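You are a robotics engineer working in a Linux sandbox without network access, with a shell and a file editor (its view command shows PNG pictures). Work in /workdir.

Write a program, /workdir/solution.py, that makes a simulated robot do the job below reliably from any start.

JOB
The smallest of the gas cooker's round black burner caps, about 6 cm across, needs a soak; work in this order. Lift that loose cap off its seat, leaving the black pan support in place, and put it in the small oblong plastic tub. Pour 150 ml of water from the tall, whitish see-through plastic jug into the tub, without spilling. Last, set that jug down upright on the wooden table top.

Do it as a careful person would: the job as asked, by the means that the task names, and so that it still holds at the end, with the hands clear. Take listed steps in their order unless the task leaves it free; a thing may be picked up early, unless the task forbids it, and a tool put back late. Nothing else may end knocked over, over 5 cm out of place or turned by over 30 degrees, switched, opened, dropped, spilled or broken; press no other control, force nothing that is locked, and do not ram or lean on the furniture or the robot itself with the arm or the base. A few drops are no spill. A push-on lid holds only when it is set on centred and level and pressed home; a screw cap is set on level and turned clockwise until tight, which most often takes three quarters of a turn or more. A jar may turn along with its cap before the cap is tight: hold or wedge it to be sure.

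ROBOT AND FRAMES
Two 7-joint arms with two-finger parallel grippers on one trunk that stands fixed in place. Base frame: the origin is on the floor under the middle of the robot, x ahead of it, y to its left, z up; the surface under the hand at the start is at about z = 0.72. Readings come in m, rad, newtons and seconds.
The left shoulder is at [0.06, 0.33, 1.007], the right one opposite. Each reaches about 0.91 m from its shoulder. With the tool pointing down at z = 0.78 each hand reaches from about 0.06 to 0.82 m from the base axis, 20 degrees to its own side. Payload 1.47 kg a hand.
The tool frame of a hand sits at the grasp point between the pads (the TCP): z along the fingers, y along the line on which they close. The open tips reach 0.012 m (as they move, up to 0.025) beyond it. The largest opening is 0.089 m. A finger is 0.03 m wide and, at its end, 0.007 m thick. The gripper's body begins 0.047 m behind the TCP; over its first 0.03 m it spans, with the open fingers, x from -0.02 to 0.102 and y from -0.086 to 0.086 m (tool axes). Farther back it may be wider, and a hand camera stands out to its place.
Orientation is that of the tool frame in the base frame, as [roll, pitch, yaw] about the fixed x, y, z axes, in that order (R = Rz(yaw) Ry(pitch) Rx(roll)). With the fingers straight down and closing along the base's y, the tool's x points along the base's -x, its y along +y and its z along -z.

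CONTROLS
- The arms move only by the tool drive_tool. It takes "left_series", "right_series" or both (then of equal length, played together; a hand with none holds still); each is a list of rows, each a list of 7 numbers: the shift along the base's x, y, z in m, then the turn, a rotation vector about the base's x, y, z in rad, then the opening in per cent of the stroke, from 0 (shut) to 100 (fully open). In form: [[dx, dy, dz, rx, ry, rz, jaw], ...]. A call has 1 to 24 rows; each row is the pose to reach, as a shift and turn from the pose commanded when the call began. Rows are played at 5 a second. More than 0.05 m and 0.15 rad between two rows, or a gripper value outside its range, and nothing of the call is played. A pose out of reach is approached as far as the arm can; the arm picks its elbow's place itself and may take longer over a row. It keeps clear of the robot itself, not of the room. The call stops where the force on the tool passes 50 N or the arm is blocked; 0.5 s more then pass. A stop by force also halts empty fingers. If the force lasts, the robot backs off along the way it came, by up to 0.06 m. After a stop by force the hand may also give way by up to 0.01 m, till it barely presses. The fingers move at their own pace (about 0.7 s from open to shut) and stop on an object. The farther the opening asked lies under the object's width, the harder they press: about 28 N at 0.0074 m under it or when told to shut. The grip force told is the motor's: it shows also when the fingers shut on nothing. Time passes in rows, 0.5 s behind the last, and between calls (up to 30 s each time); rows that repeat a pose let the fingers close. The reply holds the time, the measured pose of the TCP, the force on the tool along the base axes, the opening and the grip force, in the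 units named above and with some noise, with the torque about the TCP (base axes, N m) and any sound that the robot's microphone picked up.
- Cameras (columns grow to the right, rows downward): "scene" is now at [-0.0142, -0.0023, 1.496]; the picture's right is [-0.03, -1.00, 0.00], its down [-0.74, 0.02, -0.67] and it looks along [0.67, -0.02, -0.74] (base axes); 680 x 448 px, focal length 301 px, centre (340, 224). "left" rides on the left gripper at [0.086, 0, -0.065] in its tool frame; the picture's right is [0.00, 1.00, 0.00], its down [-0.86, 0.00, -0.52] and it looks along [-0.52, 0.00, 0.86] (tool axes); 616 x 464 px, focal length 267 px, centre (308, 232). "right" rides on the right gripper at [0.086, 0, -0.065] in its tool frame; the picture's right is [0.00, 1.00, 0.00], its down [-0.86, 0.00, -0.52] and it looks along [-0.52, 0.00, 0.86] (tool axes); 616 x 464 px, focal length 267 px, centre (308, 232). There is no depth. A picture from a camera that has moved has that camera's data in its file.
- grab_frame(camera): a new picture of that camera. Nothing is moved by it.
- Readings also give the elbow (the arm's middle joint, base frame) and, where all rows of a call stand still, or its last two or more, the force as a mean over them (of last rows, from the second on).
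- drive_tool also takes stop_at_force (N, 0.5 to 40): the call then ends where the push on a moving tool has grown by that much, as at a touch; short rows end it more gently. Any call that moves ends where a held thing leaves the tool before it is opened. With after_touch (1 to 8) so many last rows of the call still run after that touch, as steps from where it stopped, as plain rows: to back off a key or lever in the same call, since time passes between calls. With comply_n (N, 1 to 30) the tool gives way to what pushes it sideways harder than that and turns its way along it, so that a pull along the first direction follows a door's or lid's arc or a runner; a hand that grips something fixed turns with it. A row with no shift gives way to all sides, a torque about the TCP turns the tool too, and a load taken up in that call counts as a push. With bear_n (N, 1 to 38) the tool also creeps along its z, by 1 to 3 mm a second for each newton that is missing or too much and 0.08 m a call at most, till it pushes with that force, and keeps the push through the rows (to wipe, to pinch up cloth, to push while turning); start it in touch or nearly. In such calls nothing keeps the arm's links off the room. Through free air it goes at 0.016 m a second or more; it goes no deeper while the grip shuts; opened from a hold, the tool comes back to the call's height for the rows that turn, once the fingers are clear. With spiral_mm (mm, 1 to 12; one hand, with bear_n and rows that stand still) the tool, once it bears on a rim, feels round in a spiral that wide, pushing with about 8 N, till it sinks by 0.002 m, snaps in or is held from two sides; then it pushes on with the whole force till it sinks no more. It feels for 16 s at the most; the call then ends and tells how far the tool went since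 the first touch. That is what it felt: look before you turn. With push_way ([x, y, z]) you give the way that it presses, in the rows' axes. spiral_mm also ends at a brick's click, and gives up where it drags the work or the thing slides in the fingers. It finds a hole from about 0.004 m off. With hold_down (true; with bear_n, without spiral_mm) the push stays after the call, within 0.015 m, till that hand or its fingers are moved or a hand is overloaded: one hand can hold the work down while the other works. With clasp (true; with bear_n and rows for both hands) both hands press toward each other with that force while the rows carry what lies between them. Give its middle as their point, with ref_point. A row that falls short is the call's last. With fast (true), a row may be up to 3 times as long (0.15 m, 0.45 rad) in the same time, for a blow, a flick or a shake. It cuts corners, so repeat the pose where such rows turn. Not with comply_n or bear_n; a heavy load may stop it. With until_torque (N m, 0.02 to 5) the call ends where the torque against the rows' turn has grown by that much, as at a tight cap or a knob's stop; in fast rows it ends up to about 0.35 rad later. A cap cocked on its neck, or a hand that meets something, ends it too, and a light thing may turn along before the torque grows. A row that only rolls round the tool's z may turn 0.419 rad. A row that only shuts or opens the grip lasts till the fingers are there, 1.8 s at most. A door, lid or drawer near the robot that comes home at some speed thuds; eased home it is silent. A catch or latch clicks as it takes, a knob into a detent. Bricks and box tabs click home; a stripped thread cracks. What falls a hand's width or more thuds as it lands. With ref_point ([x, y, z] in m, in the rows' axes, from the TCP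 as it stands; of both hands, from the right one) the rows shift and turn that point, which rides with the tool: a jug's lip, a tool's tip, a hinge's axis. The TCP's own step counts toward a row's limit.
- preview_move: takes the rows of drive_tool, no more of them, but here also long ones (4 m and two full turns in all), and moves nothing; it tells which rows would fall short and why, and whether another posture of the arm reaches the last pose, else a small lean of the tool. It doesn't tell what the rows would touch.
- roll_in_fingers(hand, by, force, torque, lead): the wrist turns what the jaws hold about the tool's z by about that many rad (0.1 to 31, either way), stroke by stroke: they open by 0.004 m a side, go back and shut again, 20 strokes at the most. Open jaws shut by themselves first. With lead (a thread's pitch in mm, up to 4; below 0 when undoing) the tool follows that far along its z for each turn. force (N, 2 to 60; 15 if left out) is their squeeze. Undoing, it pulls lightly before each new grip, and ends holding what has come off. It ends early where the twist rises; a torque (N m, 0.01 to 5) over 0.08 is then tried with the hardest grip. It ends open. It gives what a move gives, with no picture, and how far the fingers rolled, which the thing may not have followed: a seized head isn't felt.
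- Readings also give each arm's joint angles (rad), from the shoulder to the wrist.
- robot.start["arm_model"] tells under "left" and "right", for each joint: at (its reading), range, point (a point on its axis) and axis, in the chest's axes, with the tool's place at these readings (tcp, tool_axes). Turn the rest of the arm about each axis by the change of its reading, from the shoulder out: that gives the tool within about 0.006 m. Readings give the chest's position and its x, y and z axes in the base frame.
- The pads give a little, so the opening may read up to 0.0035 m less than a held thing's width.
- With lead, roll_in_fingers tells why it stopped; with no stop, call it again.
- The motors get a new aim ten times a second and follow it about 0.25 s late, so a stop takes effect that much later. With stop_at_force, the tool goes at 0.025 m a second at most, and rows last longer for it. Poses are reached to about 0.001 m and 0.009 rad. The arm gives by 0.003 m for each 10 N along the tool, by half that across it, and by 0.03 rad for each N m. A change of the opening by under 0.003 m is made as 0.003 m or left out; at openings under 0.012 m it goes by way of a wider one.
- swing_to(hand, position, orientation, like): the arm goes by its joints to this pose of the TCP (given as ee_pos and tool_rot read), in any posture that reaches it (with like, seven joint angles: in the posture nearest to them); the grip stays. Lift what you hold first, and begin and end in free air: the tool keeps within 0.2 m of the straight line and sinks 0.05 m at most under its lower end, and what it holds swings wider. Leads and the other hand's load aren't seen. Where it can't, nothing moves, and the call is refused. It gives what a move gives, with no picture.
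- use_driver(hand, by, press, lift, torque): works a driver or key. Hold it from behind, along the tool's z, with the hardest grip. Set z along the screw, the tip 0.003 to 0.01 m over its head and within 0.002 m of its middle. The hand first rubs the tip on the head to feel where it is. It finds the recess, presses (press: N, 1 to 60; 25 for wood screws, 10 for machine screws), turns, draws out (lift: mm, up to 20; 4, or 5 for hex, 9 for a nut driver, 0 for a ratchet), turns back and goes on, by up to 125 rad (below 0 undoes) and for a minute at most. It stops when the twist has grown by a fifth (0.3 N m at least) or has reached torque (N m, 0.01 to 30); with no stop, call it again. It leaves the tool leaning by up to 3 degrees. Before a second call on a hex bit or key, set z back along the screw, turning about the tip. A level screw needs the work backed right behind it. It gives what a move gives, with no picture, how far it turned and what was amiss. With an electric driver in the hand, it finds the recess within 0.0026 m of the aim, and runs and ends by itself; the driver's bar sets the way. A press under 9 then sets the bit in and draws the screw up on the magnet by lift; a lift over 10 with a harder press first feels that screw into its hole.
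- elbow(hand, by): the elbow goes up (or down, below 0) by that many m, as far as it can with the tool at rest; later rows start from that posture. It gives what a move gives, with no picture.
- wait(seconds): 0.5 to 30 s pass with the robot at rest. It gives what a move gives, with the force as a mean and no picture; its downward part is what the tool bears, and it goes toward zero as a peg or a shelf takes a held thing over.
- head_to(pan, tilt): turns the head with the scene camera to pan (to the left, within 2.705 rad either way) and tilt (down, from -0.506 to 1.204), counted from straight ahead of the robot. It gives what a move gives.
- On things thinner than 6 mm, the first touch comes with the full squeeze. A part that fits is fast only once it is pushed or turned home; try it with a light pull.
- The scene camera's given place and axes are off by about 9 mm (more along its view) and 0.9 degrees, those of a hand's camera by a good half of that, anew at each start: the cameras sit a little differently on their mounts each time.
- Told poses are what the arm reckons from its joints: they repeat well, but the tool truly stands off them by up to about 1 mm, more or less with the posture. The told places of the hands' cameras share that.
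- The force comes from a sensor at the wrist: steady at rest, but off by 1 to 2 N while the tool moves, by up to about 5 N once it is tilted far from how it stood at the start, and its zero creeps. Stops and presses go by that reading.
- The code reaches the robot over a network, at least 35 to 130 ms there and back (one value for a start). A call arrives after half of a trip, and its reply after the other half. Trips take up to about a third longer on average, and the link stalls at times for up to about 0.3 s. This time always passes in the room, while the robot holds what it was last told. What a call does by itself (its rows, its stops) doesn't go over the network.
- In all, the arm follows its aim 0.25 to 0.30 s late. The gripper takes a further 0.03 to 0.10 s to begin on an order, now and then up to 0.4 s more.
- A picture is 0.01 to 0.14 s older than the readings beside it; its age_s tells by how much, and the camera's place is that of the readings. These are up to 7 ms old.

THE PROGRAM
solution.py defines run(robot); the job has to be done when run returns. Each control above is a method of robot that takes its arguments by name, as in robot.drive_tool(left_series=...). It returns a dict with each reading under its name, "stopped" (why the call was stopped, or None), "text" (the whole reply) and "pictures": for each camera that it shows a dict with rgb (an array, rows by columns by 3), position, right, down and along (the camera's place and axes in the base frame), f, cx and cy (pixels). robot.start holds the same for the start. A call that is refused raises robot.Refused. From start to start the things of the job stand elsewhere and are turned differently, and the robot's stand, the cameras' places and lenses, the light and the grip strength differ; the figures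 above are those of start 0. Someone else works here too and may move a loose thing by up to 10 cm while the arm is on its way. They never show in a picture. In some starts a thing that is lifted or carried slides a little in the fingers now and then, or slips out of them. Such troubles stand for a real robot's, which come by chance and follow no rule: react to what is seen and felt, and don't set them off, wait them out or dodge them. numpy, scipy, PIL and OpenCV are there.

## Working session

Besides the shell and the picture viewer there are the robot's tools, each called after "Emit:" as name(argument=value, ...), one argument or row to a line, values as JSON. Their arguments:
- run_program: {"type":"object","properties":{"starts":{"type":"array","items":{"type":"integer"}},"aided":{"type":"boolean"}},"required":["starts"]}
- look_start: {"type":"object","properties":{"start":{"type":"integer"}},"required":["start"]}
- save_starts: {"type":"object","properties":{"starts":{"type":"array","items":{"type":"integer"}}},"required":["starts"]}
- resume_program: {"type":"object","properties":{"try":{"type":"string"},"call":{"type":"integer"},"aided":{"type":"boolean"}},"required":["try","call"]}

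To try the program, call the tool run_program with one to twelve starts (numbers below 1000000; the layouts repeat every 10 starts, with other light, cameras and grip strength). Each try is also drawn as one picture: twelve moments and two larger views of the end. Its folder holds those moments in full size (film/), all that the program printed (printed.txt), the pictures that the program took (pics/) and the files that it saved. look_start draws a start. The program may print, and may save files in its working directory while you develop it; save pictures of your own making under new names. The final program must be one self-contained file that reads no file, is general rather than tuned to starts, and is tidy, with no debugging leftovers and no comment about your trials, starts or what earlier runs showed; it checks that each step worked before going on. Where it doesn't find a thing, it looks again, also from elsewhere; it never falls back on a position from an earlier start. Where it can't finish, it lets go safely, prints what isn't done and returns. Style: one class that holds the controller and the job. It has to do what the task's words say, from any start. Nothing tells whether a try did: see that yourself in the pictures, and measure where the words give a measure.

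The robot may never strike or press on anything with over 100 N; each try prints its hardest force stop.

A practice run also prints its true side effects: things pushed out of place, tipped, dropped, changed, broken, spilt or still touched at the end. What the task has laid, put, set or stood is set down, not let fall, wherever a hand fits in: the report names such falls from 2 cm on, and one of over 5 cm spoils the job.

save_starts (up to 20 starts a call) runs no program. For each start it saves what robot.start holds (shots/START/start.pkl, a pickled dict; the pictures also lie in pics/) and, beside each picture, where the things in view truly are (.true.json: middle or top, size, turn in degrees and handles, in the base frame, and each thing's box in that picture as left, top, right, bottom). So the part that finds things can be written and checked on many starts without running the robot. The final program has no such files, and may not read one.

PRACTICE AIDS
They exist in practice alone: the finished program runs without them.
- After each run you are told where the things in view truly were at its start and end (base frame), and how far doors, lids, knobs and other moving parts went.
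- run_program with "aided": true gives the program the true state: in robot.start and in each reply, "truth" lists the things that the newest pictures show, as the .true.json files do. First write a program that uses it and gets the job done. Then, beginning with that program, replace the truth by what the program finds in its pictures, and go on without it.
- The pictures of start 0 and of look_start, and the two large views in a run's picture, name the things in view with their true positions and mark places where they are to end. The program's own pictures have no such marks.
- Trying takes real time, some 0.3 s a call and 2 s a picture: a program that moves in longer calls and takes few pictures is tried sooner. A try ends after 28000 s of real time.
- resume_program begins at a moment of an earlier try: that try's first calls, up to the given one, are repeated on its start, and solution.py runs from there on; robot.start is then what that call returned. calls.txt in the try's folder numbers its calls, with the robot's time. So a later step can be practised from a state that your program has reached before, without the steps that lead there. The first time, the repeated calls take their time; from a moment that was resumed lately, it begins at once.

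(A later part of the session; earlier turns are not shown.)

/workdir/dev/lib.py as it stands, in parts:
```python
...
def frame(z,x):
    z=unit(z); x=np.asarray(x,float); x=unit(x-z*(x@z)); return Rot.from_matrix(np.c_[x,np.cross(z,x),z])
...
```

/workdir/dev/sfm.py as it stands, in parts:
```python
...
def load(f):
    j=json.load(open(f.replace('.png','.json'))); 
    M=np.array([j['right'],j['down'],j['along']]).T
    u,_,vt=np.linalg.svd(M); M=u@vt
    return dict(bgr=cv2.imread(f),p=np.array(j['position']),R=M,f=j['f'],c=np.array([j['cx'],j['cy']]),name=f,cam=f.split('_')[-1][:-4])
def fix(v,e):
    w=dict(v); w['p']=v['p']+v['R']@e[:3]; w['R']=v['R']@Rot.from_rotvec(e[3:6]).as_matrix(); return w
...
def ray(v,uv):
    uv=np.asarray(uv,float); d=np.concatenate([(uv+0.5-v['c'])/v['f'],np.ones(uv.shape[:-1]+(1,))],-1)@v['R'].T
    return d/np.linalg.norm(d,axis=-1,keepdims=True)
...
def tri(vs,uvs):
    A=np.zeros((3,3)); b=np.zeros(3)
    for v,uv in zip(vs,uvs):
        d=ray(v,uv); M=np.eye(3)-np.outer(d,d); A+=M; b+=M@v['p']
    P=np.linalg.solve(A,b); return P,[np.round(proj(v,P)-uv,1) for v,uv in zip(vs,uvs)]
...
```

View /workdir/dev/c.png

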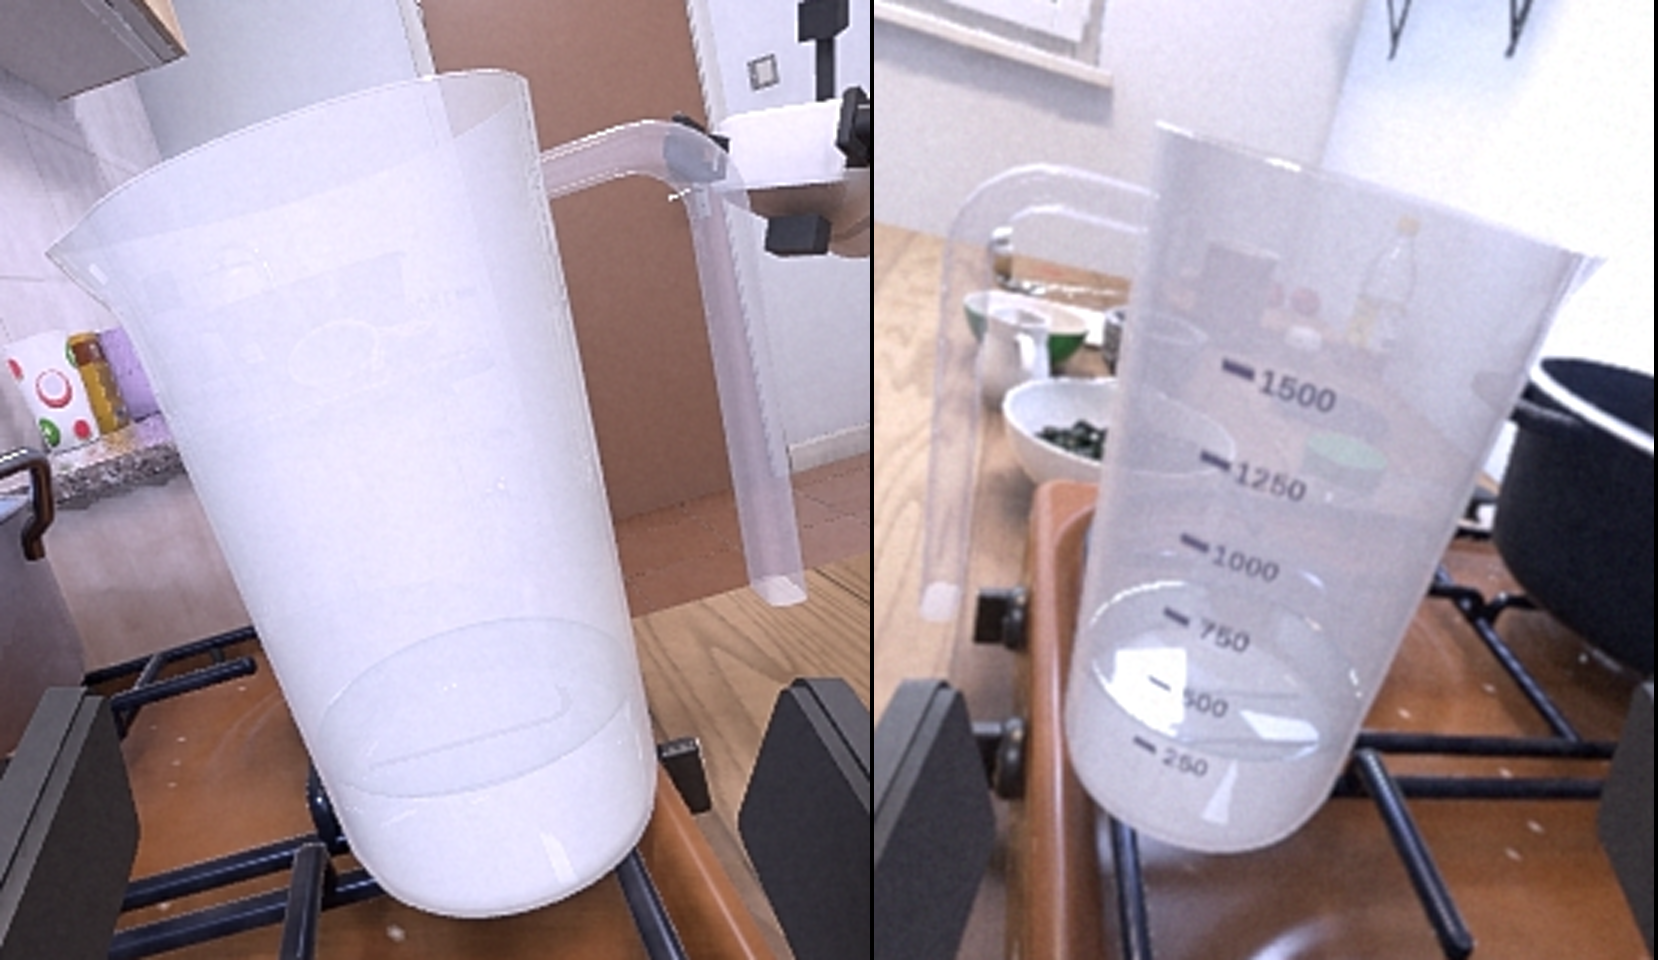

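```bash
cd /workdir; cat > dev/jugfit.py <<'E'
import sys; sys.path.insert(0,'dev')
from sfm import *
cal=json.load(open('dev/cal_002_start0.json'))
V={n:load(f'runs/002_start0/pics/{n}.png') for n in ['020_right','029_right','031_right','037_left','040_left','042_left','023_right','025_right','043_scene']}
V={n:fix(v,np.array(cal[v['cam']])) for n,v in V.items()}
def c3(x,y,x0,y0): return np.array([(x+.5)/3-.5+x0,(y+.5)/3-.5+y0])
def m(x,y): return np.array([((x%770)+.5)/1.25-.5,((y%580)+.5)/1.25-.5])
print('spout',tri([V['040_left'],V['029_right'],V['042_left'],V['020_right']],[c3(47,253,180,60),c3(1608-874,258,180,60),m(1018,802),m(668,400)]))
print('handle end',tri([V['040_left'],V['029_right'],V['042_left'],V['020_right'],V['037_left']],[c3(780,590,180,60),c3(938-874,600,180,60),m(1285,882),m(634,34),m(1294,350)]))
print('cap',tri([V['020_right'],V['023_right'],V['025_right']],[m(408,231),m(1226,258),m(442,955)]))
yaw=np.radians(-4); ax=np.array([np.cos(yaw),np.sin(yaw),0]); n=np.array([-ax[1],ax[0],0]); O=np.array([0.62,0.027,0.831])
def onplane(v,uv,off=0):
    d=ray(v,uv); t=((O+n*off-v['p'])@n)/(d@n); P=v['p']+t*d-O; return np.round([P@ax,P[2]],4)
for nm,pts in dict(outer=[(543,152),(600,133),(650,120),(700,128),(735,160),(750,210),(775,400),(804,585)],inner=[(550,198),(600,182),(645,173),(675,182),(692,215),(720,400),(750,585)],wallL=[(47,253),(80,295),(120,335),(160,410),(210,525),(280,690),(345,840),(380,890)],wallR=[(527,80),(550,210),(600,470),(655,770)]).items():
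    print(nm,[list(onplane(V['040_left'],c3(x,y,180,60))) for x,y in pts])
for nm,pts in dict(outer=[(1152,192),(1100,177),(1040,165),(990,177),(955,215),(940,300),(920,590)],inner=[(1145,232),(1090,215),(1045,207),(1005,222),(985,270),(978,350),(960,585)]).items():
    print(nm,[list(onplane(V['029_right'],c3(x-874,y,180,60))) for x,y in pts])
marks={1500:((1238,369),(425,221)),1250:((1214,461),(414,262)),1000:((1194,544),(405,300)),750:((1176,616),(397,335)),500:((1160,684),(388,369)),250:((1144,744),(381,400))}
for k,(a,b) in marks.items(): print(k,tri([V['029_right'],V['031_right']],[c3(a[0]-874,a[1],180,60),m(*b)]))
E
python3 dev/jugfit.py | sed 's/np.float64//g'
```

```text
spout (array([0.71432136, 0.02041596, 1.04456892]), [array([ 1.5, -0. ]), array([-2.4,  2.1]), array([-1. , -0.7]), array([0.7, 3.6])])
handle end (array([0.53416633, 0.03511238, 0.88544081]), [array([0.4, 0.2]), array([-0.7,  2.2]), array([ 0.4, -0. ]), array([2.2, 2. ]), array([ 0.4, -1.5])])
cap (array([ 0.69539908, -0.11274656,  0.83385171]), [array([-0.1,  0.8]), array([ 0. , -1.6]), array([0.1, 0.2])])
outer [[(-0.0472), (0.1969)], [(-0.0628), (0.1969)], [(-0.076), (0.196)], [(-0.088), (0.1901)], [(-0.0953), (0.1796)], [(-0.0969), (0.1659)], [(-0.0947), (0.1126)], [(-0.0937), (0.0534)]]
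inner [[(-0.0463), (0.185)], [(-0.0601), (0.1849)], [(-0.0721), (0.1835)], [(-0.0792), (0.1789)], [(-0.0819), (0.1693)], [(-0.0799), (0.1171)], [(-0.0781), (0.0578)]]
wallL [[(0.0958), (0.2139)], [(0.0911), (0.2001)], [(0.084), (0.1859)], [(0.0806), (0.1615)], [(0.0787), (0.1227)], [(0.0763), (0.0615)], [(0.0733), (-0.0009)], [(0.0675), (-0.0245)]]
wallR [[(-0.0474), (0.2153)], [(-0.0455), (0.182)], [(-0.0423), (0.1062)], [(-0.0369), (0.0002)]]
outer [[(-0.044), (0.1991)], [(-0.0582), (0.1993)], [(-0.0736), (0.1982)], [(-0.0855), (0.1921)], [(-0.0929), (0.1805)], [(-0.0944), (0.1573)], [(-0.0914), (0.0617)]]
inner [[(-0.0437), (0.1885)], [(-0.059), (0.1892)], [(-0.0708), (0.1882)], [(-0.0803), (0.1819)], [(-0.0838), (0.1681)], [(-0.083), (0.1454)], [(-0.0794), (0.0656)]]
1500 (array([ 0.59789868, -0.01877471,  0.99988302]), [array([0. , 0.4]), array([-0.1, -0.4])])
1250 (array([ 0.59853974, -0.01729284,  0.9744027 ]), [array([0. , 0.3]), array([-0.1, -0.3])])
1000 (array([ 0.59933453, -0.01671868,  0.94925917]), [array([0., 0.]), array([-0., -0.])])
750 (array([ 0.59991044, -0.016409  ,  0.92500263]), [array([-0. ,  0.1]), array([-0. , -0.1])])
500 (array([ 0.60123877, -0.01457029,  0.8988955 ]), [array([ 0., -0.]), array([0., 0.])])
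250 (array([ 0.60134233, -0.01474519,  0.8749928 ]), [array([ 0., -0.]), array([0., 0.])])
```

```bash
cd /workdir; cat > dev/kin.py <<'E'
import numpy as np, pickle
from scipy.spatial.transform import Rotation as Rot
def rod(a,t):
    K=np.array([[0,-a[2],a[1]],[a[2],0,-a[0]],[-a[1],a[0],0]]); return np.eye(3)+np.sin(t)*K+(1-np.cos(t))*K@K
class Arm:
    def __init__(s,st,h):
        m=st['arm_model'][h]; c=np.array(st['chest position'])
        s.at=np.array(m['at']); s.lim=np.array(m['range']); s.pt=np.array(m['point'])+c; s.ax=np.array(m['axis']); s.ax/=np.linalg.norm(s.ax,axis=1,keepdims=True)
        s.tcp=np.array(m['tcp'])+c; s.R=Rot.from_matrix(np.array(m['tool_axes']).T).as_matrix()
    def fk(s,q):
        R=np.eye(3); t=np.zeros(3); P=[];A=[]
        for i in range(7):
            P.append(R@s.pt[i]+t); A.append(R@s.ax[i])
            r=rod(s.ax[i],q[i]-s.at[i]); t=t+R@(s.pt[i]-r@s.pt[i]); R=R@r
        return R@s.tcp+t,R@s.R,np.array(P),np.array(A)
    def ik(s,p,R,q,it=60):
        q=np.array(q,float)
        for k in range(it):
            x,M,P,A=s.fk(q); e=np.r_[p-x,0.3*Rot.from_matrix(R@M.T).as_rotvec()]
            if np.linalg.norm(e)<2e-4: break
            J=np.vstack([np.cross(A,x-P).T,0.3*A.T])
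            n=np.linalg.norm(e); e=e*min(1,0.08/n)
            W=np.ones(7)
            for _ in range(2):
                Jw=J*W; dq=W*(Jw.T@np.linalg.solve(Jw@Jw.T+1e-4*np.eye(6),e))
                out=((q+dq)<s.lim[:,0]+.03)|((q+dq)>s.lim[:,1]-.03)
                if not out.any(): break
                W[out]=0
            q=np.clip(q+dq,s.lim[:,0]+.03,s.lim[:,1]-.03)
        return q,np.linalg.norm(e) if k==it-1 else 0
if __name__=='__main__':
    st=pickle.load(open('shots/0/start.pkl','rb'))
    a=Arm(st,'left'); np.set_printoptions(precision=3,suppress=True)
    print(a.fk([0.572, 0.405, -0.831, 2.367, 1.946, 1.836, -2.845])[0],[0.5511, 0.1906, 0.9755])
    x,M,P,A=a.fk(np.zeros(7)); print(x,M,P,A,sep='\n')
    x,M,P,A=Arm(st,'right').fk(np.zeros(7)); print(x,M,P,A,sep='\n')
E
python3 dev/kin.py
python3 - <<'E'
import cv2,numpy as np,json
ims=[]
for i in range(20):
    t=[x for x in json.load(open(f'/workdir/shots/{i}/pics/000_scene.true.json'))['things'] if x['name']=='plastic jug'][0]
    b=t['box']; cx=(b[0]+b[2])//2; cy=(b[1]+b[3])//2
    im=cv2.imread(f'/workdir/shots/{i}/pics/000_scene.png')[cy-55:cy+55,cx-40:cx+40]
    ims.append(cv2.resize(im,None,fx=3,fy=3,interpolation=cv2.INTER_CUBIC))
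ims.append(ims[0]*0)
cv2.imwrite('/workdir/dev/m.png',np.vstack([np.hstack(ims[k:k+7]) for k in (0,7,14)]))
E
```

```text
[0.551 0.191 0.974] [0.5511, 0.1906, 0.9755]
[-0.041  0.33   1.889]
[[-1.  0. -0.]
 [-0. -1. -0.]
 [-0. -0.  1.]]
[[ 0.06   0.33   1.007]
 [ 0.06   0.33   1.007]
 [ 0.06   0.33   1.3  ]
 [ 0.112  0.33   1.3  ]
 [ 0.035  0.33   1.642]
 [ 0.035  0.33   1.642]
 [-0.041  0.33   1.739]]
[[ 0.  0. -1.]
 [-0.  1.  0.]
 [ 0. -0. -1.]
 [ 0.  1.  0.]
 [ 0.  0. -1.]
 [-0.  1.  0.]
 [ 0.  0. -1.]]
[-0.041 -0.33   1.889]
[[-1. -0.  0.]
 [ 0. -1.  0.]
 [ 0.  0.  1.]]
[[ 0.06  -0.33   1.007]
 [ 0.06  -0.33   1.007]
 [ 0.06  -0.33   1.3  ]
 [ 0.112 -0.33   1.3  ]
 [ 0.035 -0.33   1.642]
 [ 0.035 -0.33   1.642]
 [-0.041 -0.33   1.739]]
[[ 0.  0.  1.]
 [-0.  1.  0.]
 [ 0. -0.  1.]
 [ 0.  1. -0.]
 [ 0.  0.  1.]
 [ 0.  1.  0.]
 [ 0.  0.  1.]]
```

View /workdir/dev/m.png

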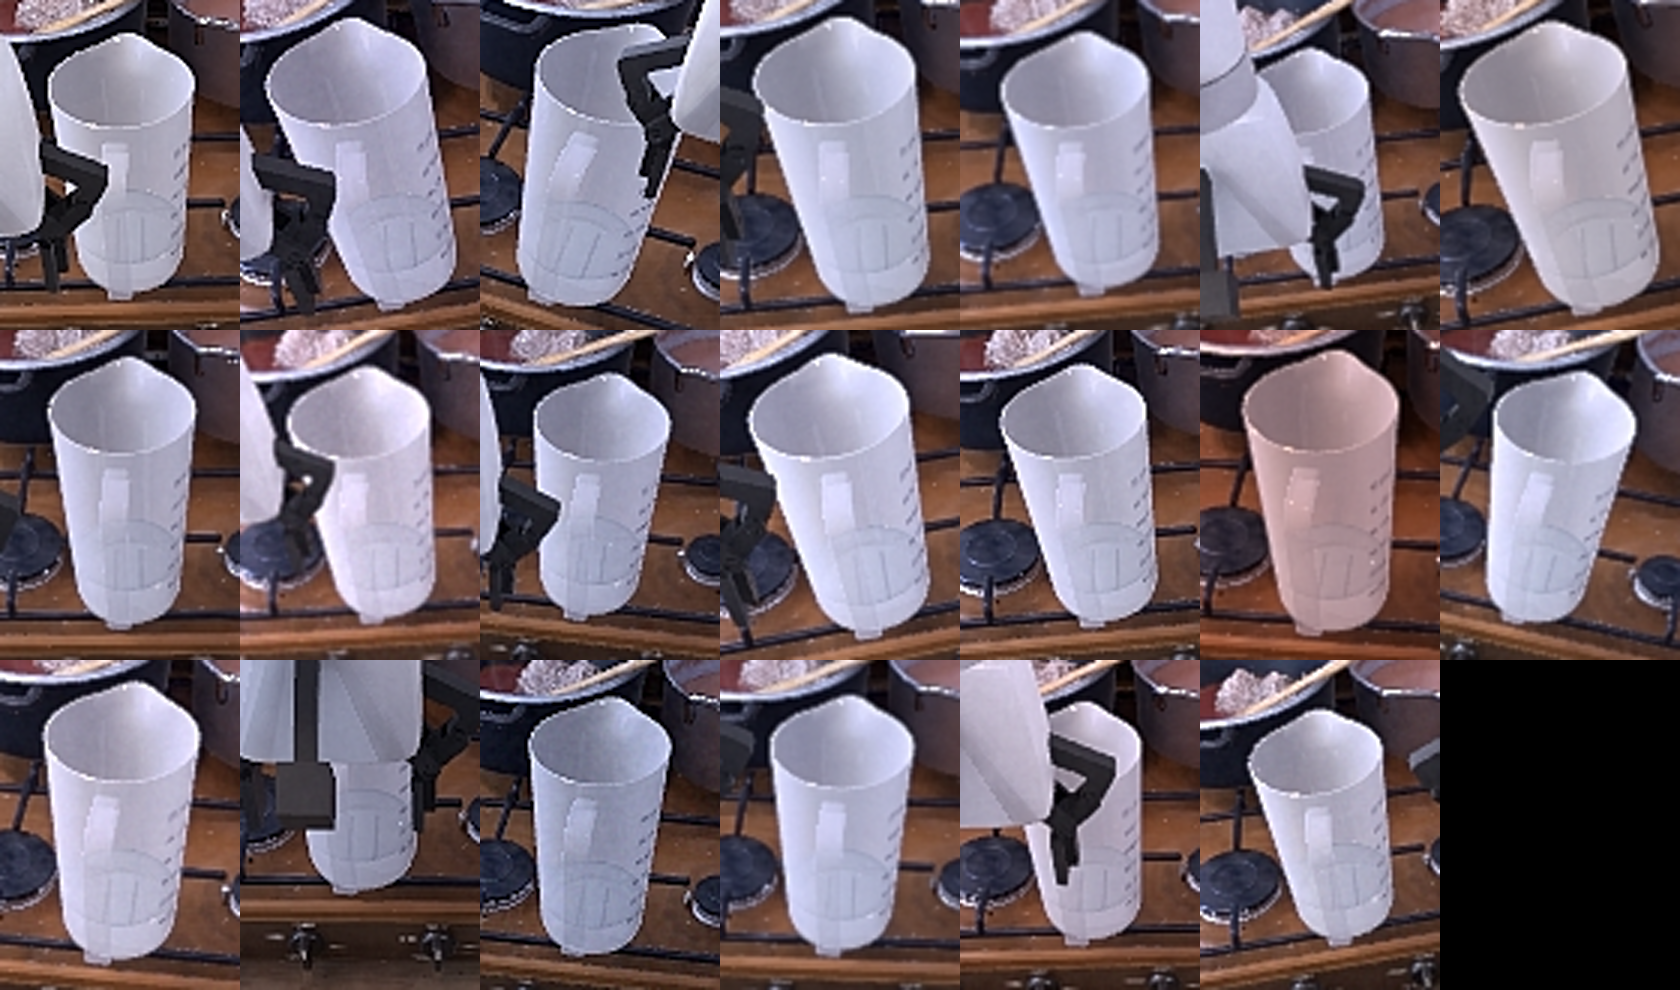

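```bash
cd /workdir; cat > dev/feas.py <<'E'
import sys; sys.path.insert(0,'dev')
from kin import *
from lib import frame
np.set_printoptions(precision=2,suppress=True,linewidth=200)
st=pickle.load(open('shots/0/start.pkl','rb')); a=Arm(st,'left')
LIP=np.array([0.081,0,0.212])
def track(q,poses):
    worst=0; m=9
    p0,M0,_,_=a.fk(q); R0=Rot.from_matrix(M0)
    for p,R in poses:
        w=(R*R0.inv()).as_rotvec(); n=int(max(np.linalg.norm(p-p0)/0.04,np.linalg.norm(w)/0.12))+1
        for i in range(1,n+1):
            q,e=a.ik(p0+(p-p0)*i/n,(Rot.from_rotvec(w*i/n)*R0).as_matrix(),q,30); worst=max(worst,e); m=min(m,np.min(np.minimum(q-a.lim[:,0],a.lim[:,1]-q)[:6]))
        p0,R0=p,R
    return q,worst,m
for name,g,Rg in [('B0',[-.103,.008,.145],frame([0,-1,0],[0,0,1])),('B35',[-.103,.008,.145],frame([0,-.82,-.57],[0,0,1])),('A20',[-.11,0,.15],frame([.94,0,-.34],[0,0,1]))]:
    g=np.array(g); RJ=Rot.from_euler('z',-4,degrees=True); O=np.array([.635,.026,.831])
    q0,e,m=track(np.array(st['left_joint angles']),[(O+RJ.apply(g)-0.1*(RJ*Rg).apply([0,0,1]),RJ*Rg),(O+RJ.apply(g),RJ*Rg)])
    print(name,'grasp',q0,e,m)
    for tub in [(0.382,0.004),(0.273,-0.133),(0.447,0.44),(0.285,0.04)]:
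        for hd in (-90,-60,-30,0,30,60,90):
            ps=[]
            for t in (0,25,50,78):
                R=Rot.from_euler('ZY',[hd,t],degrees=True); lip=np.array([*tub,0.80+0.2*np.cos(np.radians(t))**2]); lip[:2]-=0.02*R.apply([0,1,0])[[1,0]]*[1,-1]
                ps.append((lip+R.apply(g-LIP),R*Rg))
            q1,e1,m1=track(q0,ps[:1]); q,e,m=track(q1,ps[1:]); P=a.fk(q)[2]
            print('  ',tub,hd,'OK ' if max(e,e1)<.002 else 'bad',round(min(m,m1),2),q1,q,'wrist0',a.fk(q1)[2][4],'wrist',P[4],'elb',P[3])
E
python3 dev/feas.py
```

```text
B0 grasp [ 0.53  0.47 -0.5   2.04  1.71  1.74 -2.45] 0 1.1191601087901275
   (0.382, 0.004) -90 OK  0.34 [ 0.29  0.92 -0.17  1.28  0.33  2.52 -3.01] [ 0.66  1.05 -0.68  1.09  0.69  2.77 -1.72] wrist0 [0.64 0.22 1.01] wrist [0.64 0.13 1.05] elb [0.3  0.19 1.12]
   (0.382, 0.004) -60 OK  0.74 [ 0.48  0.52 -0.51  2.08  0.68  2.2  -2.98] [ 0.73  0.6  -0.71  1.9   0.92  2.37 -1.48] wrist0 [0.49 0.32 1.01] wrist [0.53 0.26 1.05] elb [0.23 0.22 1.23]
   (0.382, 0.004) -30 OK  0.34 [ 0.57  0.03 -0.6   2.76  1.05  1.77 -2.84] [ 0.59  0.07 -0.51  2.54  1.2   1.82 -1.3 ] wrist0 [0.31 0.34 1.01] wrist [0.37 0.3  1.04] elb [0.13 0.31 1.3 ]
   (0.382, 0.004) 0 bad 0.03 [ 1.47 -0.55 -0.99  3.09  1.97  1.   -2.99] [ 1.88 -1.63 -1.43  2.77  2.2  -0.12 -2.3 ] wrist0 [0.19 0.25 1.01] wrist [0.3  0.26 1.04] elb [0.2  0.59 1.  ]
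   (0.382, 0.004) 30 bad 0.03 [ 0.71 -0.24  0.38  2.95  2.95  1.15 -2.95] [ 2.16 -1.25 -1.54  2.94  3.    0.94 -2.96] wrist0 [0.15 0.16 1.02] wrist [0.21 0.2  1.  ] elb [0.26 0.53 1.1 ]
   (0.382, 0.004) 60 bad 0.03 [ 2.42 -0.08 -1.61  2.65  2.72  1.03 -2.95] [ 2.84 -1.36 -1.84  2.76  2.96  1.91 -3.01] wrist0 [0.26 0.13 1.03] wrist [0.15 0.1  0.94] elb [0.35 0.37 1.06]
   (0.382, 0.004) 90 bad 0.21 [ 0.4   0.19  0.33  2.36  2.85  0.87 -2.97] [ 0.07  1.6   1.24  2.33  2.85  2.38 -2.97] wrist0 [0.33 0.09 1.05] wrist [ 0.14 -0.01  0.89] elb [0.35 0.26 0.98]
   (0.273, -0.133) -90 OK  0.59 [ 0.69  0.73 -0.29  1.66  0.66  2.33 -2.87] [ 0.95  0.83 -0.56  1.45  0.97  2.51 -1.37] wrist0 [0.53 0.09 1.01] wrist [0.53 0.02 1.04] elb [0.22 0.15 1.17]
   (0.273, -0.133) -60 OK  0.69 [ 0.77  0.28 -0.37  2.42  1.01  1.92 -2.81] [ 0.86  0.33 -0.38  2.2   1.17  1.97 -1.26] wrist0 [0.38 0.19 1.  ] wrist [0.41 0.13 1.04] elb [0.17 0.24 1.27]
   (0.273, -0.133) -30 OK  0.13 [ 0.95 -0.15 -0.22  2.96  1.76  1.47 -2.83] [ 0.96 -0.1  -0.28  2.73  1.7   1.47 -1.28] wrist0 [0.2  0.2  1.01] wrist [0.26 0.17 1.04] elb [0.08 0.32 1.3 ]
   (0.273, -0.133) 0 bad 0.03 [ 1.01 -0.14  0.44  2.91  2.94  1.22 -3.  ] [ 2.5  -0.98 -1.46  2.76  2.76  0.69 -2.5 ] wrist0 [0.09 0.12 1.01] wrist [0.2  0.12 1.03] elb [0.28 0.43 1.17]
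   (0.273, -0.133) 30 bad 0.14 [ 1.07  0.11  0.23  2.56  2.92  1.07 -3.01] [-0.09  1.35  1.35  2.69  2.92  1.54 -3.01] wrist0 [0.14 0.03 1.02] wrist [0.12 0.07 0.95] elb [0.35 0.31 1.06]
   (0.273, -0.133) 60 bad 0.18 [ 0.87  0.32  0.3   2.24  2.87  0.9  -3.01] [ 0.36  1.55  1.27  2.32  2.87  2.14 -3.01] wrist0 [ 0.22 -0.03  1.03] wrist [ 0.05 -0.03  0.9 ] elb [0.32 0.18 1.  ]
   (0.273, -0.133) 90 bad 0.03 [ 1.06  0.46  0.01  1.66  2.77  0.21 -2.93] [ 0.72  1.67  1.4   1.74  3.02  2.45 -2.93] wrist0 [ 0.3  -0.12  1.13] wrist [ 0.03 -0.17  0.91] elb [0.24 0.1  0.97]
   (0.447, 0.44) -90 bad 0.03 [-0.76  1.55  1.45  0.47 -0.68  2.94 -2.24] [-0.06  1.23 -0.59  0.76 -0.38  2.58 -2.69] wrist0 [0.61 0.66 1.  ] wrist [0.68 0.5  1.02] elb [0.35 0.38 1.06]
   (0.447, 0.44) -60 bad 0.05 [-0.85  1.48  1.04  0.4  -0.92  3.03 -3.02] [-0.49  1.44 -0.3   0.21 -0.12  3.06 -2.2 ] wrist0 [0.56 0.75 1.01] wrist [0.62 0.65 1.04] elb [0.31 0.48 1.  ]
   (0.447, 0.44) -30 OK  0.55 [-0.92  0.77 -0.    1.54  0.18  2.4  -3.01] [-0.5   0.8  -0.42  1.43  0.44  2.56 -1.71] wrist0 [0.39 0.77 1.01] wrist [0.46 0.73 1.05] elb [0.26 0.47 1.18]
   (0.447, 0.44) 0 OK  0.74 [-0.8   0.4  -0.35  2.21  0.52  2.12 -3.  ] [-0.55  0.42 -0.49  2.06  0.74  2.24 -1.49] wrist0 [0.23 0.69 1.01] wrist [0.3  0.69 1.05] elb [0.19 0.44 1.26]
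   (0.447, 0.44) 30 OK  0.24 [-0.08 -0.14 -1.22  2.85  0.8   1.71 -2.81] [-0.23 -0.05 -0.88  2.65  1.03  1.82 -1.32] wrist0 [0.12 0.55 1.  ] wrist [0.18 0.58 1.04] elb [0.07 0.37 1.3 ]
   (0.447, 0.44) 60 bad 0.03 [ 0.65 -1.99 -1.5   3.13  1.55 -0.48 -3.02] [ 0.6  -1.72 -1.53  2.83  2.56 -0.28 -2.76] wrist0 [0.17 0.41 1.04] wrist [0.2  0.51 1.02] elb [-0.15  0.54  0.96]
   (0.447, 0.44) 90 bad 0.03 [ 0.05 -0.39 -0.05  3.11  2.9   1.13 -3.02] [ 0.82 -1.28 -1.48  3.12  2.96  0.84 -2.95] wrist0 [0.21 0.33 1.02] wrist [0.19 0.39 1.  ] elb [-0.09  0.57  1.1 ]
   (0.285, 0.04) -90 OK  0.72 [ 0.11  0.59  0.06  1.86  0.2   2.25 -2.98] [ 0.48  0.57 -0.21  1.76  0.43  2.38 -1.58] wrist0 [0.54 0.26 1.01] wrist [0.54 0.18 1.05] elb [0.24 0.25 1.23]
   (0.285, 0.04) -60 OK  0.69 [ 0.31  0.25 -0.39  2.45  0.51  2.02 -3.01] [ 0.48  0.23 -0.41  2.32  0.72  2.11 -1.46] wrist0 [0.4  0.35 1.01] wrist [0.43 0.3  1.05] elb [0.17 0.3  1.28]
   (0.285, 0.04) -30 OK  0.04 [ 0.37 -0.33 -0.7   3.07  0.73  1.67 -2.77] [ 0.3  -0.26 -0.35  2.88  1.04  1.76 -1.3 ] wrist0 [0.21 0.38 1.  ] wrist [0.27 0.34 1.04] elb [0.04 0.35 1.3 ]
   (0.285, 0.04) 0 bad 0.03 [ 1.68 -1.53 -1.5   3.13  1.62 -0.01 -3.02] [ 1.55 -1.64 -1.59  3.02  2.69 -0.15 -2.92] wrist0 [0.19 0.27 1.01] wrist [0.23 0.29 1.01] elb [0.11 0.62 0.99]
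   (0.285, 0.04) 30 bad 0.04 [ 1.32 -0.4  -0.3   3.08  2.75  1.08 -3.02] [ 2.23 -1.28 -1.56  3.12  3.01  1.14 -3.02] wrist0 [0.14 0.19 1.02] wrist [0.14 0.21 0.99] elb [0.27 0.52 1.09]
   (0.285, 0.04) 60 bad 0.03 [ 1.39 -0.22 -0.55  2.97  2.79  1.19 -3.02] [ 3.02 -1.38 -2.    2.96  2.79  2.26 -3.02] wrist0 [0.19 0.19 1.01] wrist [0.07 0.16 0.92] elb [0.36 0.32 1.04]
   (0.285, 0.04) 90 bad 0.03 [ 2.4  -0.12 -1.69  2.76  2.89  1.18 -3.02] [ 3.02 -1.53 -1.91  2.74  2.89  2.45 -3.02] wrist0 [0.25 0.17 1.01] wrist [0.1  0.09 0.92] elb [0.36 0.32 1.  ]
B35 grasp [ 0.7   0.22 -0.5   2.    1.21  1.19 -2.07] 0 1.1595085887247083
   (0.382, 0.004) -90 OK  0.43 [ 0.36  0.44 -0.17  1.7   0.23  1.97 -3.  ] [ 0.72  1.01 -0.29  0.92  0.    2.67 -1.99] wrist0 [0.55 0.22 1.14] wrist [ 0.58 -0.02  1.08] elb [0.28 0.16 1.12]
   (0.382, 0.004) -60 OK  0.65 [ 0.64 -0.02 -0.54  2.32  0.5   1.68 -2.68] [ 0.72  0.71 -0.44  1.5   0.52  2.45 -1.59] wrist0 [0.41 0.3  1.13] wrist [0.56 0.11 1.08] elb [0.25 0.2  1.2 ]
   (0.382, 0.004) -30 OK  0.27 [ 0.64 -0.65 -0.41  2.89  0.75  1.21 -2.17] [ 0.68  0.36 -0.43  2.05  0.87  2.09 -1.3 ] wrist0 [0.24 0.3  1.11] wrist [0.48 0.21 1.07] elb [0.19 0.26 1.26]
   (0.382, 0.004) 0 OK  0.08 [ 1.11 -0.84  0.11  3.07  1.69  0.37 -1.86] [ 1.06 -0.01 -0.74  2.53  1.27  1.63 -1.15] wrist0 [0.11 0.2  1.09] wrist [0.36 0.23 1.07] elb [0.11 0.32 1.3 ]
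   (0.382, 0.004) 30 bad 0.03 [ 0.81 -0.28  0.44  2.53  3.02  0.07 -2.87] [ 1.81 -0.58 -1.11  2.75  1.89  0.69 -1.37] wrist0 [0.14 0.05 1.14] wrist [0.26 0.19 1.07] elb [0.14 0.46 1.27]
   (0.382, 0.004) 60 bad 0.04 [ 2.5   0.8  -1.26  1.9   2.98 -0.35 -1.93] [ 3.    0.52 -1.94  2.71  2.94  0.89 -1.15] wrist0 [ 0.08 -0.14  1.1 ] wrist [0.17 0.1  1.07] elb [-0.06  0.26  1.27]
   (0.382, 0.004) 90 bad 0.03 [ 1.78  1.13 -0.95  0.99  3.02 -1.   -1.72] [ 2.63  1.48 -1.52  2.3   3.02  0.26 -0.12] wrist0 [ 0.18 -0.28  1.08] wrist [ 0.13 -0.04  1.  ] elb [-0.17  0.14  1.03]
   (0.273, -0.133) -90 OK  0.41 [ 0.82  0.28 -0.31  1.95  0.49  1.82 -2.77] [ 0.96  1.03 -0.32  0.89  0.52  2.69 -1.52] wrist0 [0.44 0.1  1.13] wrist [ 0.49 -0.13  1.08] elb [0.23 0.11 1.11]
   (0.273, -0.133) -60 OK  0.59 [ 0.9  -0.24 -0.31  2.57  0.79  1.39 -2.4 ] [ 0.89  0.59 -0.25  1.68  0.82  2.23 -1.25] wrist0 [0.3  0.18 1.12] wrist [ 0.46 -0.    1.07] elb [0.2  0.18 1.22]
   (0.273, -0.133) -30 OK  0.23 [ 1.14 -0.62  0.01  2.93  1.43  0.75 -2.05] [ 1.    0.24 -0.33  2.22  1.19  1.81 -1.14] wrist0 [0.13 0.17 1.1 ] wrist [0.36 0.08 1.07] elb [0.14 0.24 1.28]
   (0.273, -0.133) 0 OK  0.28 [ 1.06 -0.26  0.56  2.54  2.78  0.14 -2.65] [ 1.49 -0.05 -0.59  2.57  1.74  1.28 -1.14] wrist0 [0.03 0.04 1.13] wrist [0.25 0.1  1.07] elb [0.09 0.3  1.3 ]
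   (0.273, -0.133) 30 bad 0.03 [-0.31 -0.69  1.88  1.97  3.   -0.18 -2.15] [ 0.38 -0.13  0.86  2.59  2.61  0.92 -1.35] wrist0 [-0.05 -0.1   1.11] wrist [0.15 0.05 1.07] elb [0.04 0.29 1.3 ]
   (0.273, -0.133) 60 bad 0.03 [ 2.15  1.1  -0.93  1.03  3.01 -0.85 -1.83] [ 2.89  1.48 -1.53  2.3   3.02  0.52 -0.15] wrist0 [-0.04 -0.27  1.09] wrist [ 0.03 -0.05  1.  ] elb [-0.21  0.21  1.03]
   (0.273, -0.133) 90 bad 0.03 [ 1.75  1.29 -0.87  0.54  3.02 -1.13 -1.64] [ 1.33  0.76  0.36  1.86  1.03 -1.36  0.79] wrist0 [ 0.07 -0.31  1.08] wrist [ 0.03 -0.15  0.94] elb [0.1  0.09 1.18]
   (0.447, 0.44) -90 bad 0.03 [-0.89  1.99  2.91  0.92 -2.62  3.08 -3.01] [-0.74  1.1   1.14  1.33 -1.47  2.72 -2.2 ] wrist0 [0.5  0.78 1.02] wrist [0.63 0.4  1.07] elb [0.29 0.48 1.12]
   (0.447, 0.44) -60 OK  0.51 [-1.24  0.85  0.86  1.3  -0.48  2.23 -2.95] [-0.61  0.91  0.54  1.18 -0.73  2.59 -2.  ] wrist0 [0.48 0.71 1.14] wrist [0.63 0.51 1.08] elb [0.29 0.46 1.15]
   (0.447, 0.44) -30 OK  0.62 [-1.11  0.31  0.23  1.89  0.09  1.9  -2.96] [-0.62  0.75  0.16  1.36 -0.11  2.49 -1.73] wrist0 [0.34 0.69 1.14] wrist [0.56 0.61 1.08] elb [0.26 0.46 1.19]
   (0.447, 0.44) 0 OK  0.57 [ 0.14 -0.35 -1.16  2.45  0.25  1.62 -2.52] [ 0.05  0.76 -0.94  1.71  0.44  2.48 -1.96] wrist0 [0.2  0.62 1.12] wrist [0.47 0.63 1.08] elb [0.29 0.36 1.2 ]
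   (0.447, 0.44) 30 OK  0.13 [-0.35 -1.03 -0.75  3.02  0.33  1.26 -1.91] [ 0.02  0.34 -0.91  2.2   0.8   2.17 -1.46] wrist0 [0.11 0.47 1.09] wrist [0.33 0.62 1.08] elb [0.19 0.37 1.27]
   (0.447, 0.44) 60 OK  0.05 [ 0.76 -1.19 -0.43  3.05  2.23 -0.35 -2.56] [ 1.19 -1.88 -1.35  2.33  2.58 -0.92 -2.74] wrist0 [0.17 0.31 1.13] wrist [0.33 0.58 1.05] elb [0.   0.61 0.93]
   (0.447, 0.44) 90 bad 0.06 [ 0.17 -0.47  0.01  2.71  2.95  0.05 -2.92] [ 0.93 -1.43 -1.28  2.77  2.16 -0.09 -2.02] wrist0 [0.29 0.29 1.14] wrist [0.26 0.47 1.08] elb [-0.07  0.59  1.06]
   (0.285, 0.04) -90 OK  0.73 [ 0.29  0.11 -0.1   2.14  0.17  1.84 -3.  ] [ 0.63  0.57 -0.03  1.65  0.02  2.37 -1.75] wrist0 [0.45 0.25 1.14] wrist [0.49 0.03 1.08] elb [0.22 0.21 1.23]
   (0.285, 0.04) -60 OK  0.5 [ 0.58 -0.42 -0.56  2.66  0.33  1.64 -2.58] [ 0.71  0.36 -0.33  2.01  0.43  2.22 -1.55] wrist0 [0.31 0.34 1.13] wrist [0.47 0.15 1.08] elb [0.18 0.25 1.26]
   (0.285, 0.04) -30 OK  0.05 [-0.42 -1.29  0.34  3.11  0.93  2.09 -2.42] [-0.81  0.08  1.09  2.46  0.75  1.89 -1.26] wrist0 [0.15 0.32 1.12] wrist [0.38 0.24 1.07] elb [0.13 0.33 1.3 ]
   (0.285, 0.04) 0 bad 0.07 [ 1.74 -1.05  0.11  3.08  2.5  -0.21 -2.31] [ 2.19 -1.91 -1.35  2.56  2.48 -0.78 -2.57] wrist0 [0.02 0.22 1.12] wrist [0.34 0.21 1.06] elb [0.26 0.53 0.92]
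   (0.285, 0.04) 30 OK  0.07 [ 0.56 -0.73  1.21  2.6   2.99 -0.11 -2.11] [ 1.48 -0.84 -0.64  3.05  2.11  0.58 -1.41] wrist0 [-0.04  0.07  1.11] wrist [0.17 0.22 1.08] elb [0.07 0.52 1.23]
   (0.285, 0.04) 60 bad 0.08 [ 0.97 -0.16  0.17  2.37  2.97 -0.04 -2.87] [ 2.23 -1.33 -1.64  2.99  2.97  0.95 -3.02] wrist0 [0.19 0.03 1.16] wrist [0.18 0.2  0.99] elb [0.28 0.52 1.07]
   (0.285, 0.04) 90 OK  0.03 [-0.99 -1.03  2.08  1.37  3.01 -0.96 -1.6 ] [-0.15 -1.47  1.62  2.45  3.02  0.05 -0.09] wrist0 [ 0.08 -0.24  1.08] wrist [ 0.03 -0.01  1.  ] elb [-0.22  0.23  1.03]
A20 grasp [ 0.96  0.34  0.02  2.31  1.14 -0.97 -0.48] 0 0.33359532390388535
   (0.382, 0.004) -90 OK  0.09 [ 0.08  0.52 -0.5   2.32 -1.93 -1.57  0.25] [ 1.38  0.42 -1.    1.68 -2.91 -1.29  1.92] wrist0 [0.4  0.47 0.95] wrist [0.45 0.06 1.22] elb [0.13 0.2  1.26]
   (0.382, 0.004) -60 bad 0.03 [ 0.84 -0.54 -1.77  3.13 -2.08 -0.71  0.18] [-1.45 -0.39  1.92  1.81 -2.84 -1.32  2.47] wrist0 [0.16 0.42 0.95] wrist [0.41 0.05 1.22] elb [0.09 0.2  1.27]
   (0.382, 0.004) -30 bad 0.03 [ 2.43  0.05 -0.12  3.13  1.79 -1.21  0.03] [ 2.94 -0.81 -1.46  1.87  2.45 -1.51 -2.02] wrist0 [-0.03  0.23  0.95] wrist [ 0.3  -0.03  1.22] elb [0.28 0.32 1.21]
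   (0.382, 0.004) 0 OK  0.09 [ 1.52  0.52  0.47  2.3   1.94 -1.57 -0.26] [ 0.22  0.41  0.98  1.67  2.92 -1.29 -1.91] wrist0 [-0.09 -0.02  0.95] wrist [ 0.32 -0.07  1.22] elb [0.19 0.26 1.26]
   (0.382, 0.004) 30 OK  0.03 [ 1.99  1.19 -0.74  1.07  2.74 -1.63 -1.08] [ 0.59  0.48  0.59  1.43  3.01 -1.29 -1.46] wrist0 [ 0.02 -0.28  0.99] wrist [ 0.34 -0.11  1.23] elb [0.19 0.21 1.25]
   (0.382, 0.004) 60 bad 0.03 [ 1.72  1.34 -0.97  0.79  3.02 -1.56 -1.13] [ 0.75  0.65  0.39  1.12  3.02 -1.34 -1.  ] wrist0 [ 0.17 -0.3   1.01] wrist [ 0.37 -0.14  1.23] elb [0.2  0.17 1.21]
   (0.382, 0.004) 90 bad 0.03 [ 1.08  1.88 -3.02  0.46  3.02 -1.6  -3.02] [ 1.12  1.4  -3.02  0.46  3.02 -1.6  -3.02] wrist0 [ 0.38 -0.23  0.94] wrist [ 0.33 -0.21  1.25] elb [0.19 0.08 1.11]
   (0.273, -0.133) -90 OK  0.14 [ 0.37  0.22 -0.38  2.84 -1.6  -1.31  0.1 ] [-1.36 -0.62  2.    1.55 -2.69 -1.42  2.17] wrist0 [0.28 0.34 0.95] wrist [ 0.34 -0.09  1.22] elb [0.07 0.14 1.23]
   (0.273, -0.133) -60 bad 0.03 [ 2.98 -1.03 -1.16  3.13  0.98 -1.63 -0.95] [ 0.48  0.51  1.    1.59  2.76 -1.4  -2.66] wrist0 [0.01 0.2  1.03] wrist [ 0.23 -0.13  1.22] elb [0.19 0.21 1.25]
   (0.273, -0.133) -30 OK  0.06 [ 1.65  0.44  0.62  2.52  1.71 -1.5  -0.23] [ 0.86  0.47  0.57  1.47  3.   -1.36 -2.23] wrist0 [-0.14  0.09  0.95] wrist [ 0.21 -0.16  1.22] elb [0.15 0.18 1.25]
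   (0.273, -0.133) 0 OK  0.04 [ 2.12  0.93 -0.16  1.37  2.22 -1.59 -0.79] [ 1.03  0.62  0.48  1.21  3.   -1.39 -1.68] wrist0 [-0.19 -0.19  0.97] wrist [ 0.19 -0.21  1.23] elb [0.15 0.14 1.22]
   (0.273, -0.133) 30 bad 0.03 [ 2.08  1.38 -1.02  0.7   3.02 -1.63 -1.23] [ 1.2   0.88  0.32  0.72  3.02 -1.52 -1.21] wrist0 [-0.08 -0.3   1.01] wrist [ 0.21 -0.25  1.23] elb [0.14 0.08 1.16]
   (0.273, -0.133) 60 bad 0.03 [ 1.79  1.43 -0.94  0.51  3.02 -1.58 -1.06] [ 1.09  1.08  0.98  0.51  2.37 -1.58 -0.58] wrist0 [ 0.04 -0.32  1.01] wrist [ 0.23 -0.25  1.23] elb [0.15 0.07 1.12]
   (0.273, -0.133) 90 bad 0.03 [ 1.52  1.29 -0.53  0.6   3.02 -1.59 -0.61] [ 0.94  1.15  1.39  0.6   1.92 -1.59 -0.02] wrist0 [ 0.18 -0.3   1.03] wrist [ 0.26 -0.24  1.23] elb [0.18 0.08 1.12]
   (0.447, 0.44) -90 bad 0.03 [-1.37  1.24  0.96  1.08 -3.02 -1.62  1.06] [-0.08  0.43 -0.56  1.48 -3.02 -1.21  0.95] wrist0 [0.42 0.82 1.  ] wrist [0.51 0.57 1.23] elb [0.22 0.37 1.25]
   (0.447, 0.44) -60 OK  0.03 [-1.57  1.02  0.6   1.35 -2.66 -1.61  0.9 ] [ 0.22  0.34 -0.91  1.71 -3.01 -1.2   1.39] wrist0 [0.27 0.87 0.98] wrist [0.46 0.56 1.23] elb [0.19 0.34 1.27]
   (0.447, 0.44) -30 bad 0.03 [ 0.97 -1.99 -0.69  2.71  1.98 -1.33 -2.82] [ 1.52 -0.93 -1.26  2.16  2.22 -1.56 -3.  ] wrist0 [0.14 0.51 1.19] wrist [0.42 0.41 1.2 ] elb [0.1  0.56 1.19]
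   (0.447, 0.44) 0 bad 0.03 [ 0.03 -1.76 -0.7   3.12  2.33 -0.66 -3.02] [ 1.37 -0.39 -1.43  2.05  2.74 -1.32 -3.02] wrist0 [0.09 0.42 1.12] wrist [0.44 0.43 1.22] elb [0.09 0.44 1.28]
   (0.447, 0.44) 30 OK  0.03 [ 3.02  0.23 -1.26  3.12  2.34 -1.03 -0.12] [ 1.66 -0.8  -1.26  2.1   2.51 -1.46 -1.97] wrist0 [0.05 0.2  0.95] wrist [0.43 0.35 1.22] elb [0.13 0.52 1.22]
   (0.447, 0.44) 60 OK  0.09 [ 1.01  0.42  0.06  2.4   2.17 -1.42 -0.27] [ 1.86 -0.31 -1.74  1.92  2.95 -1.23 -1.91] wrist0 [0.23 0.02 0.95] wrist [0.48 0.35 1.22] elb [0.14 0.41 1.28]
   (0.447, 0.44) 90 OK  0.03 [ 0.97  0.95 -0.45  1.43  2.55 -1.61 -0.8 ] [-0.81  0.34  0.95  1.72  3.   -1.2  -1.41] wrist0 [ 0.5  -0.02  0.97] wrist [0.52 0.34 1.23] elb [0.18 0.39 1.27]
   (0.285, 0.04) -90 OK  0.05 [ 0.04  0.41 -0.7   2.61 -2.16 -1.55  0.02] [-0.73 -0.26  1.28  2.08 -3.01 -1.21  2.05] wrist0 [0.29 0.51 0.95] wrist [0.35 0.09 1.22] elb [0.05 0.25 1.29]
   (0.285, 0.04) -60 bad 0.03 [ 1.08 -1.65 -0.28  3.13  2.76 -0.6  -3.02] [ 2.06 -0.27 -1.01  2.18  2.91 -1.26 -3.02] wrist0 [0.11 0.31 1.14] wrist [0.27 0.05 1.22] elb [0.12 0.35 1.3 ]
   (0.285, 0.04) -30 OK  0.06 [ 1.89  0.24  0.94  2.96  2.26 -1.39  0.1 ] [ 2.35 -0.29 -1.12  2.14  2.96 -1.24 -2.34] wrist0 [-0.12  0.28  0.95] wrist [0.23 0.01 1.22] elb [0.14 0.34 1.29]
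   (0.285, 0.04) 0 OK  0.07 [ 1.98  0.52  0.28  2.24  2.23 -1.58 -0.23] [ 2.83 -0.3  -1.48  2.01  2.96 -1.2  -1.71] wrist0 [-0.18  0.02  0.95] wrist [ 0.21 -0.04  1.23] elb [0.15 0.31 1.29]
   (0.285, 0.04) 30 bad 0.03 [ 2.35  1.22 -1.04  1.28  3.02 -1.63 -1.15] [ 0.2   0.29  1.14  1.82  3.   -1.16 -1.25] wrist0 [-0.07 -0.24  0.99] wrist [ 0.23 -0.08  1.23] elb [0.15 0.26 1.28]
   (0.285, 0.04) 60 bad 0.03 [ 2.03  1.17 -0.93  1.24  3.02 -1.55 -0.98] [ 0.6   0.35  0.67  1.62  3.02 -1.16 -0.83] wrist0 [ 0.08 -0.26  1.  ] wrist [ 0.26 -0.11  1.23] elb [0.16 0.23 1.27]
   (0.285, 0.04) 90 bad 0.03 [ 1.46  1.29 -0.61  0.71  3.02 -1.57 -0.71] [ 0.74  0.43  0.42  1.45  3.02 -1.18 -0.42] wrist0 [ 0.25 -0.28  1.01] wrist [ 0.32 -0.12  1.24] elb [0.17 0.2  1.25]
```

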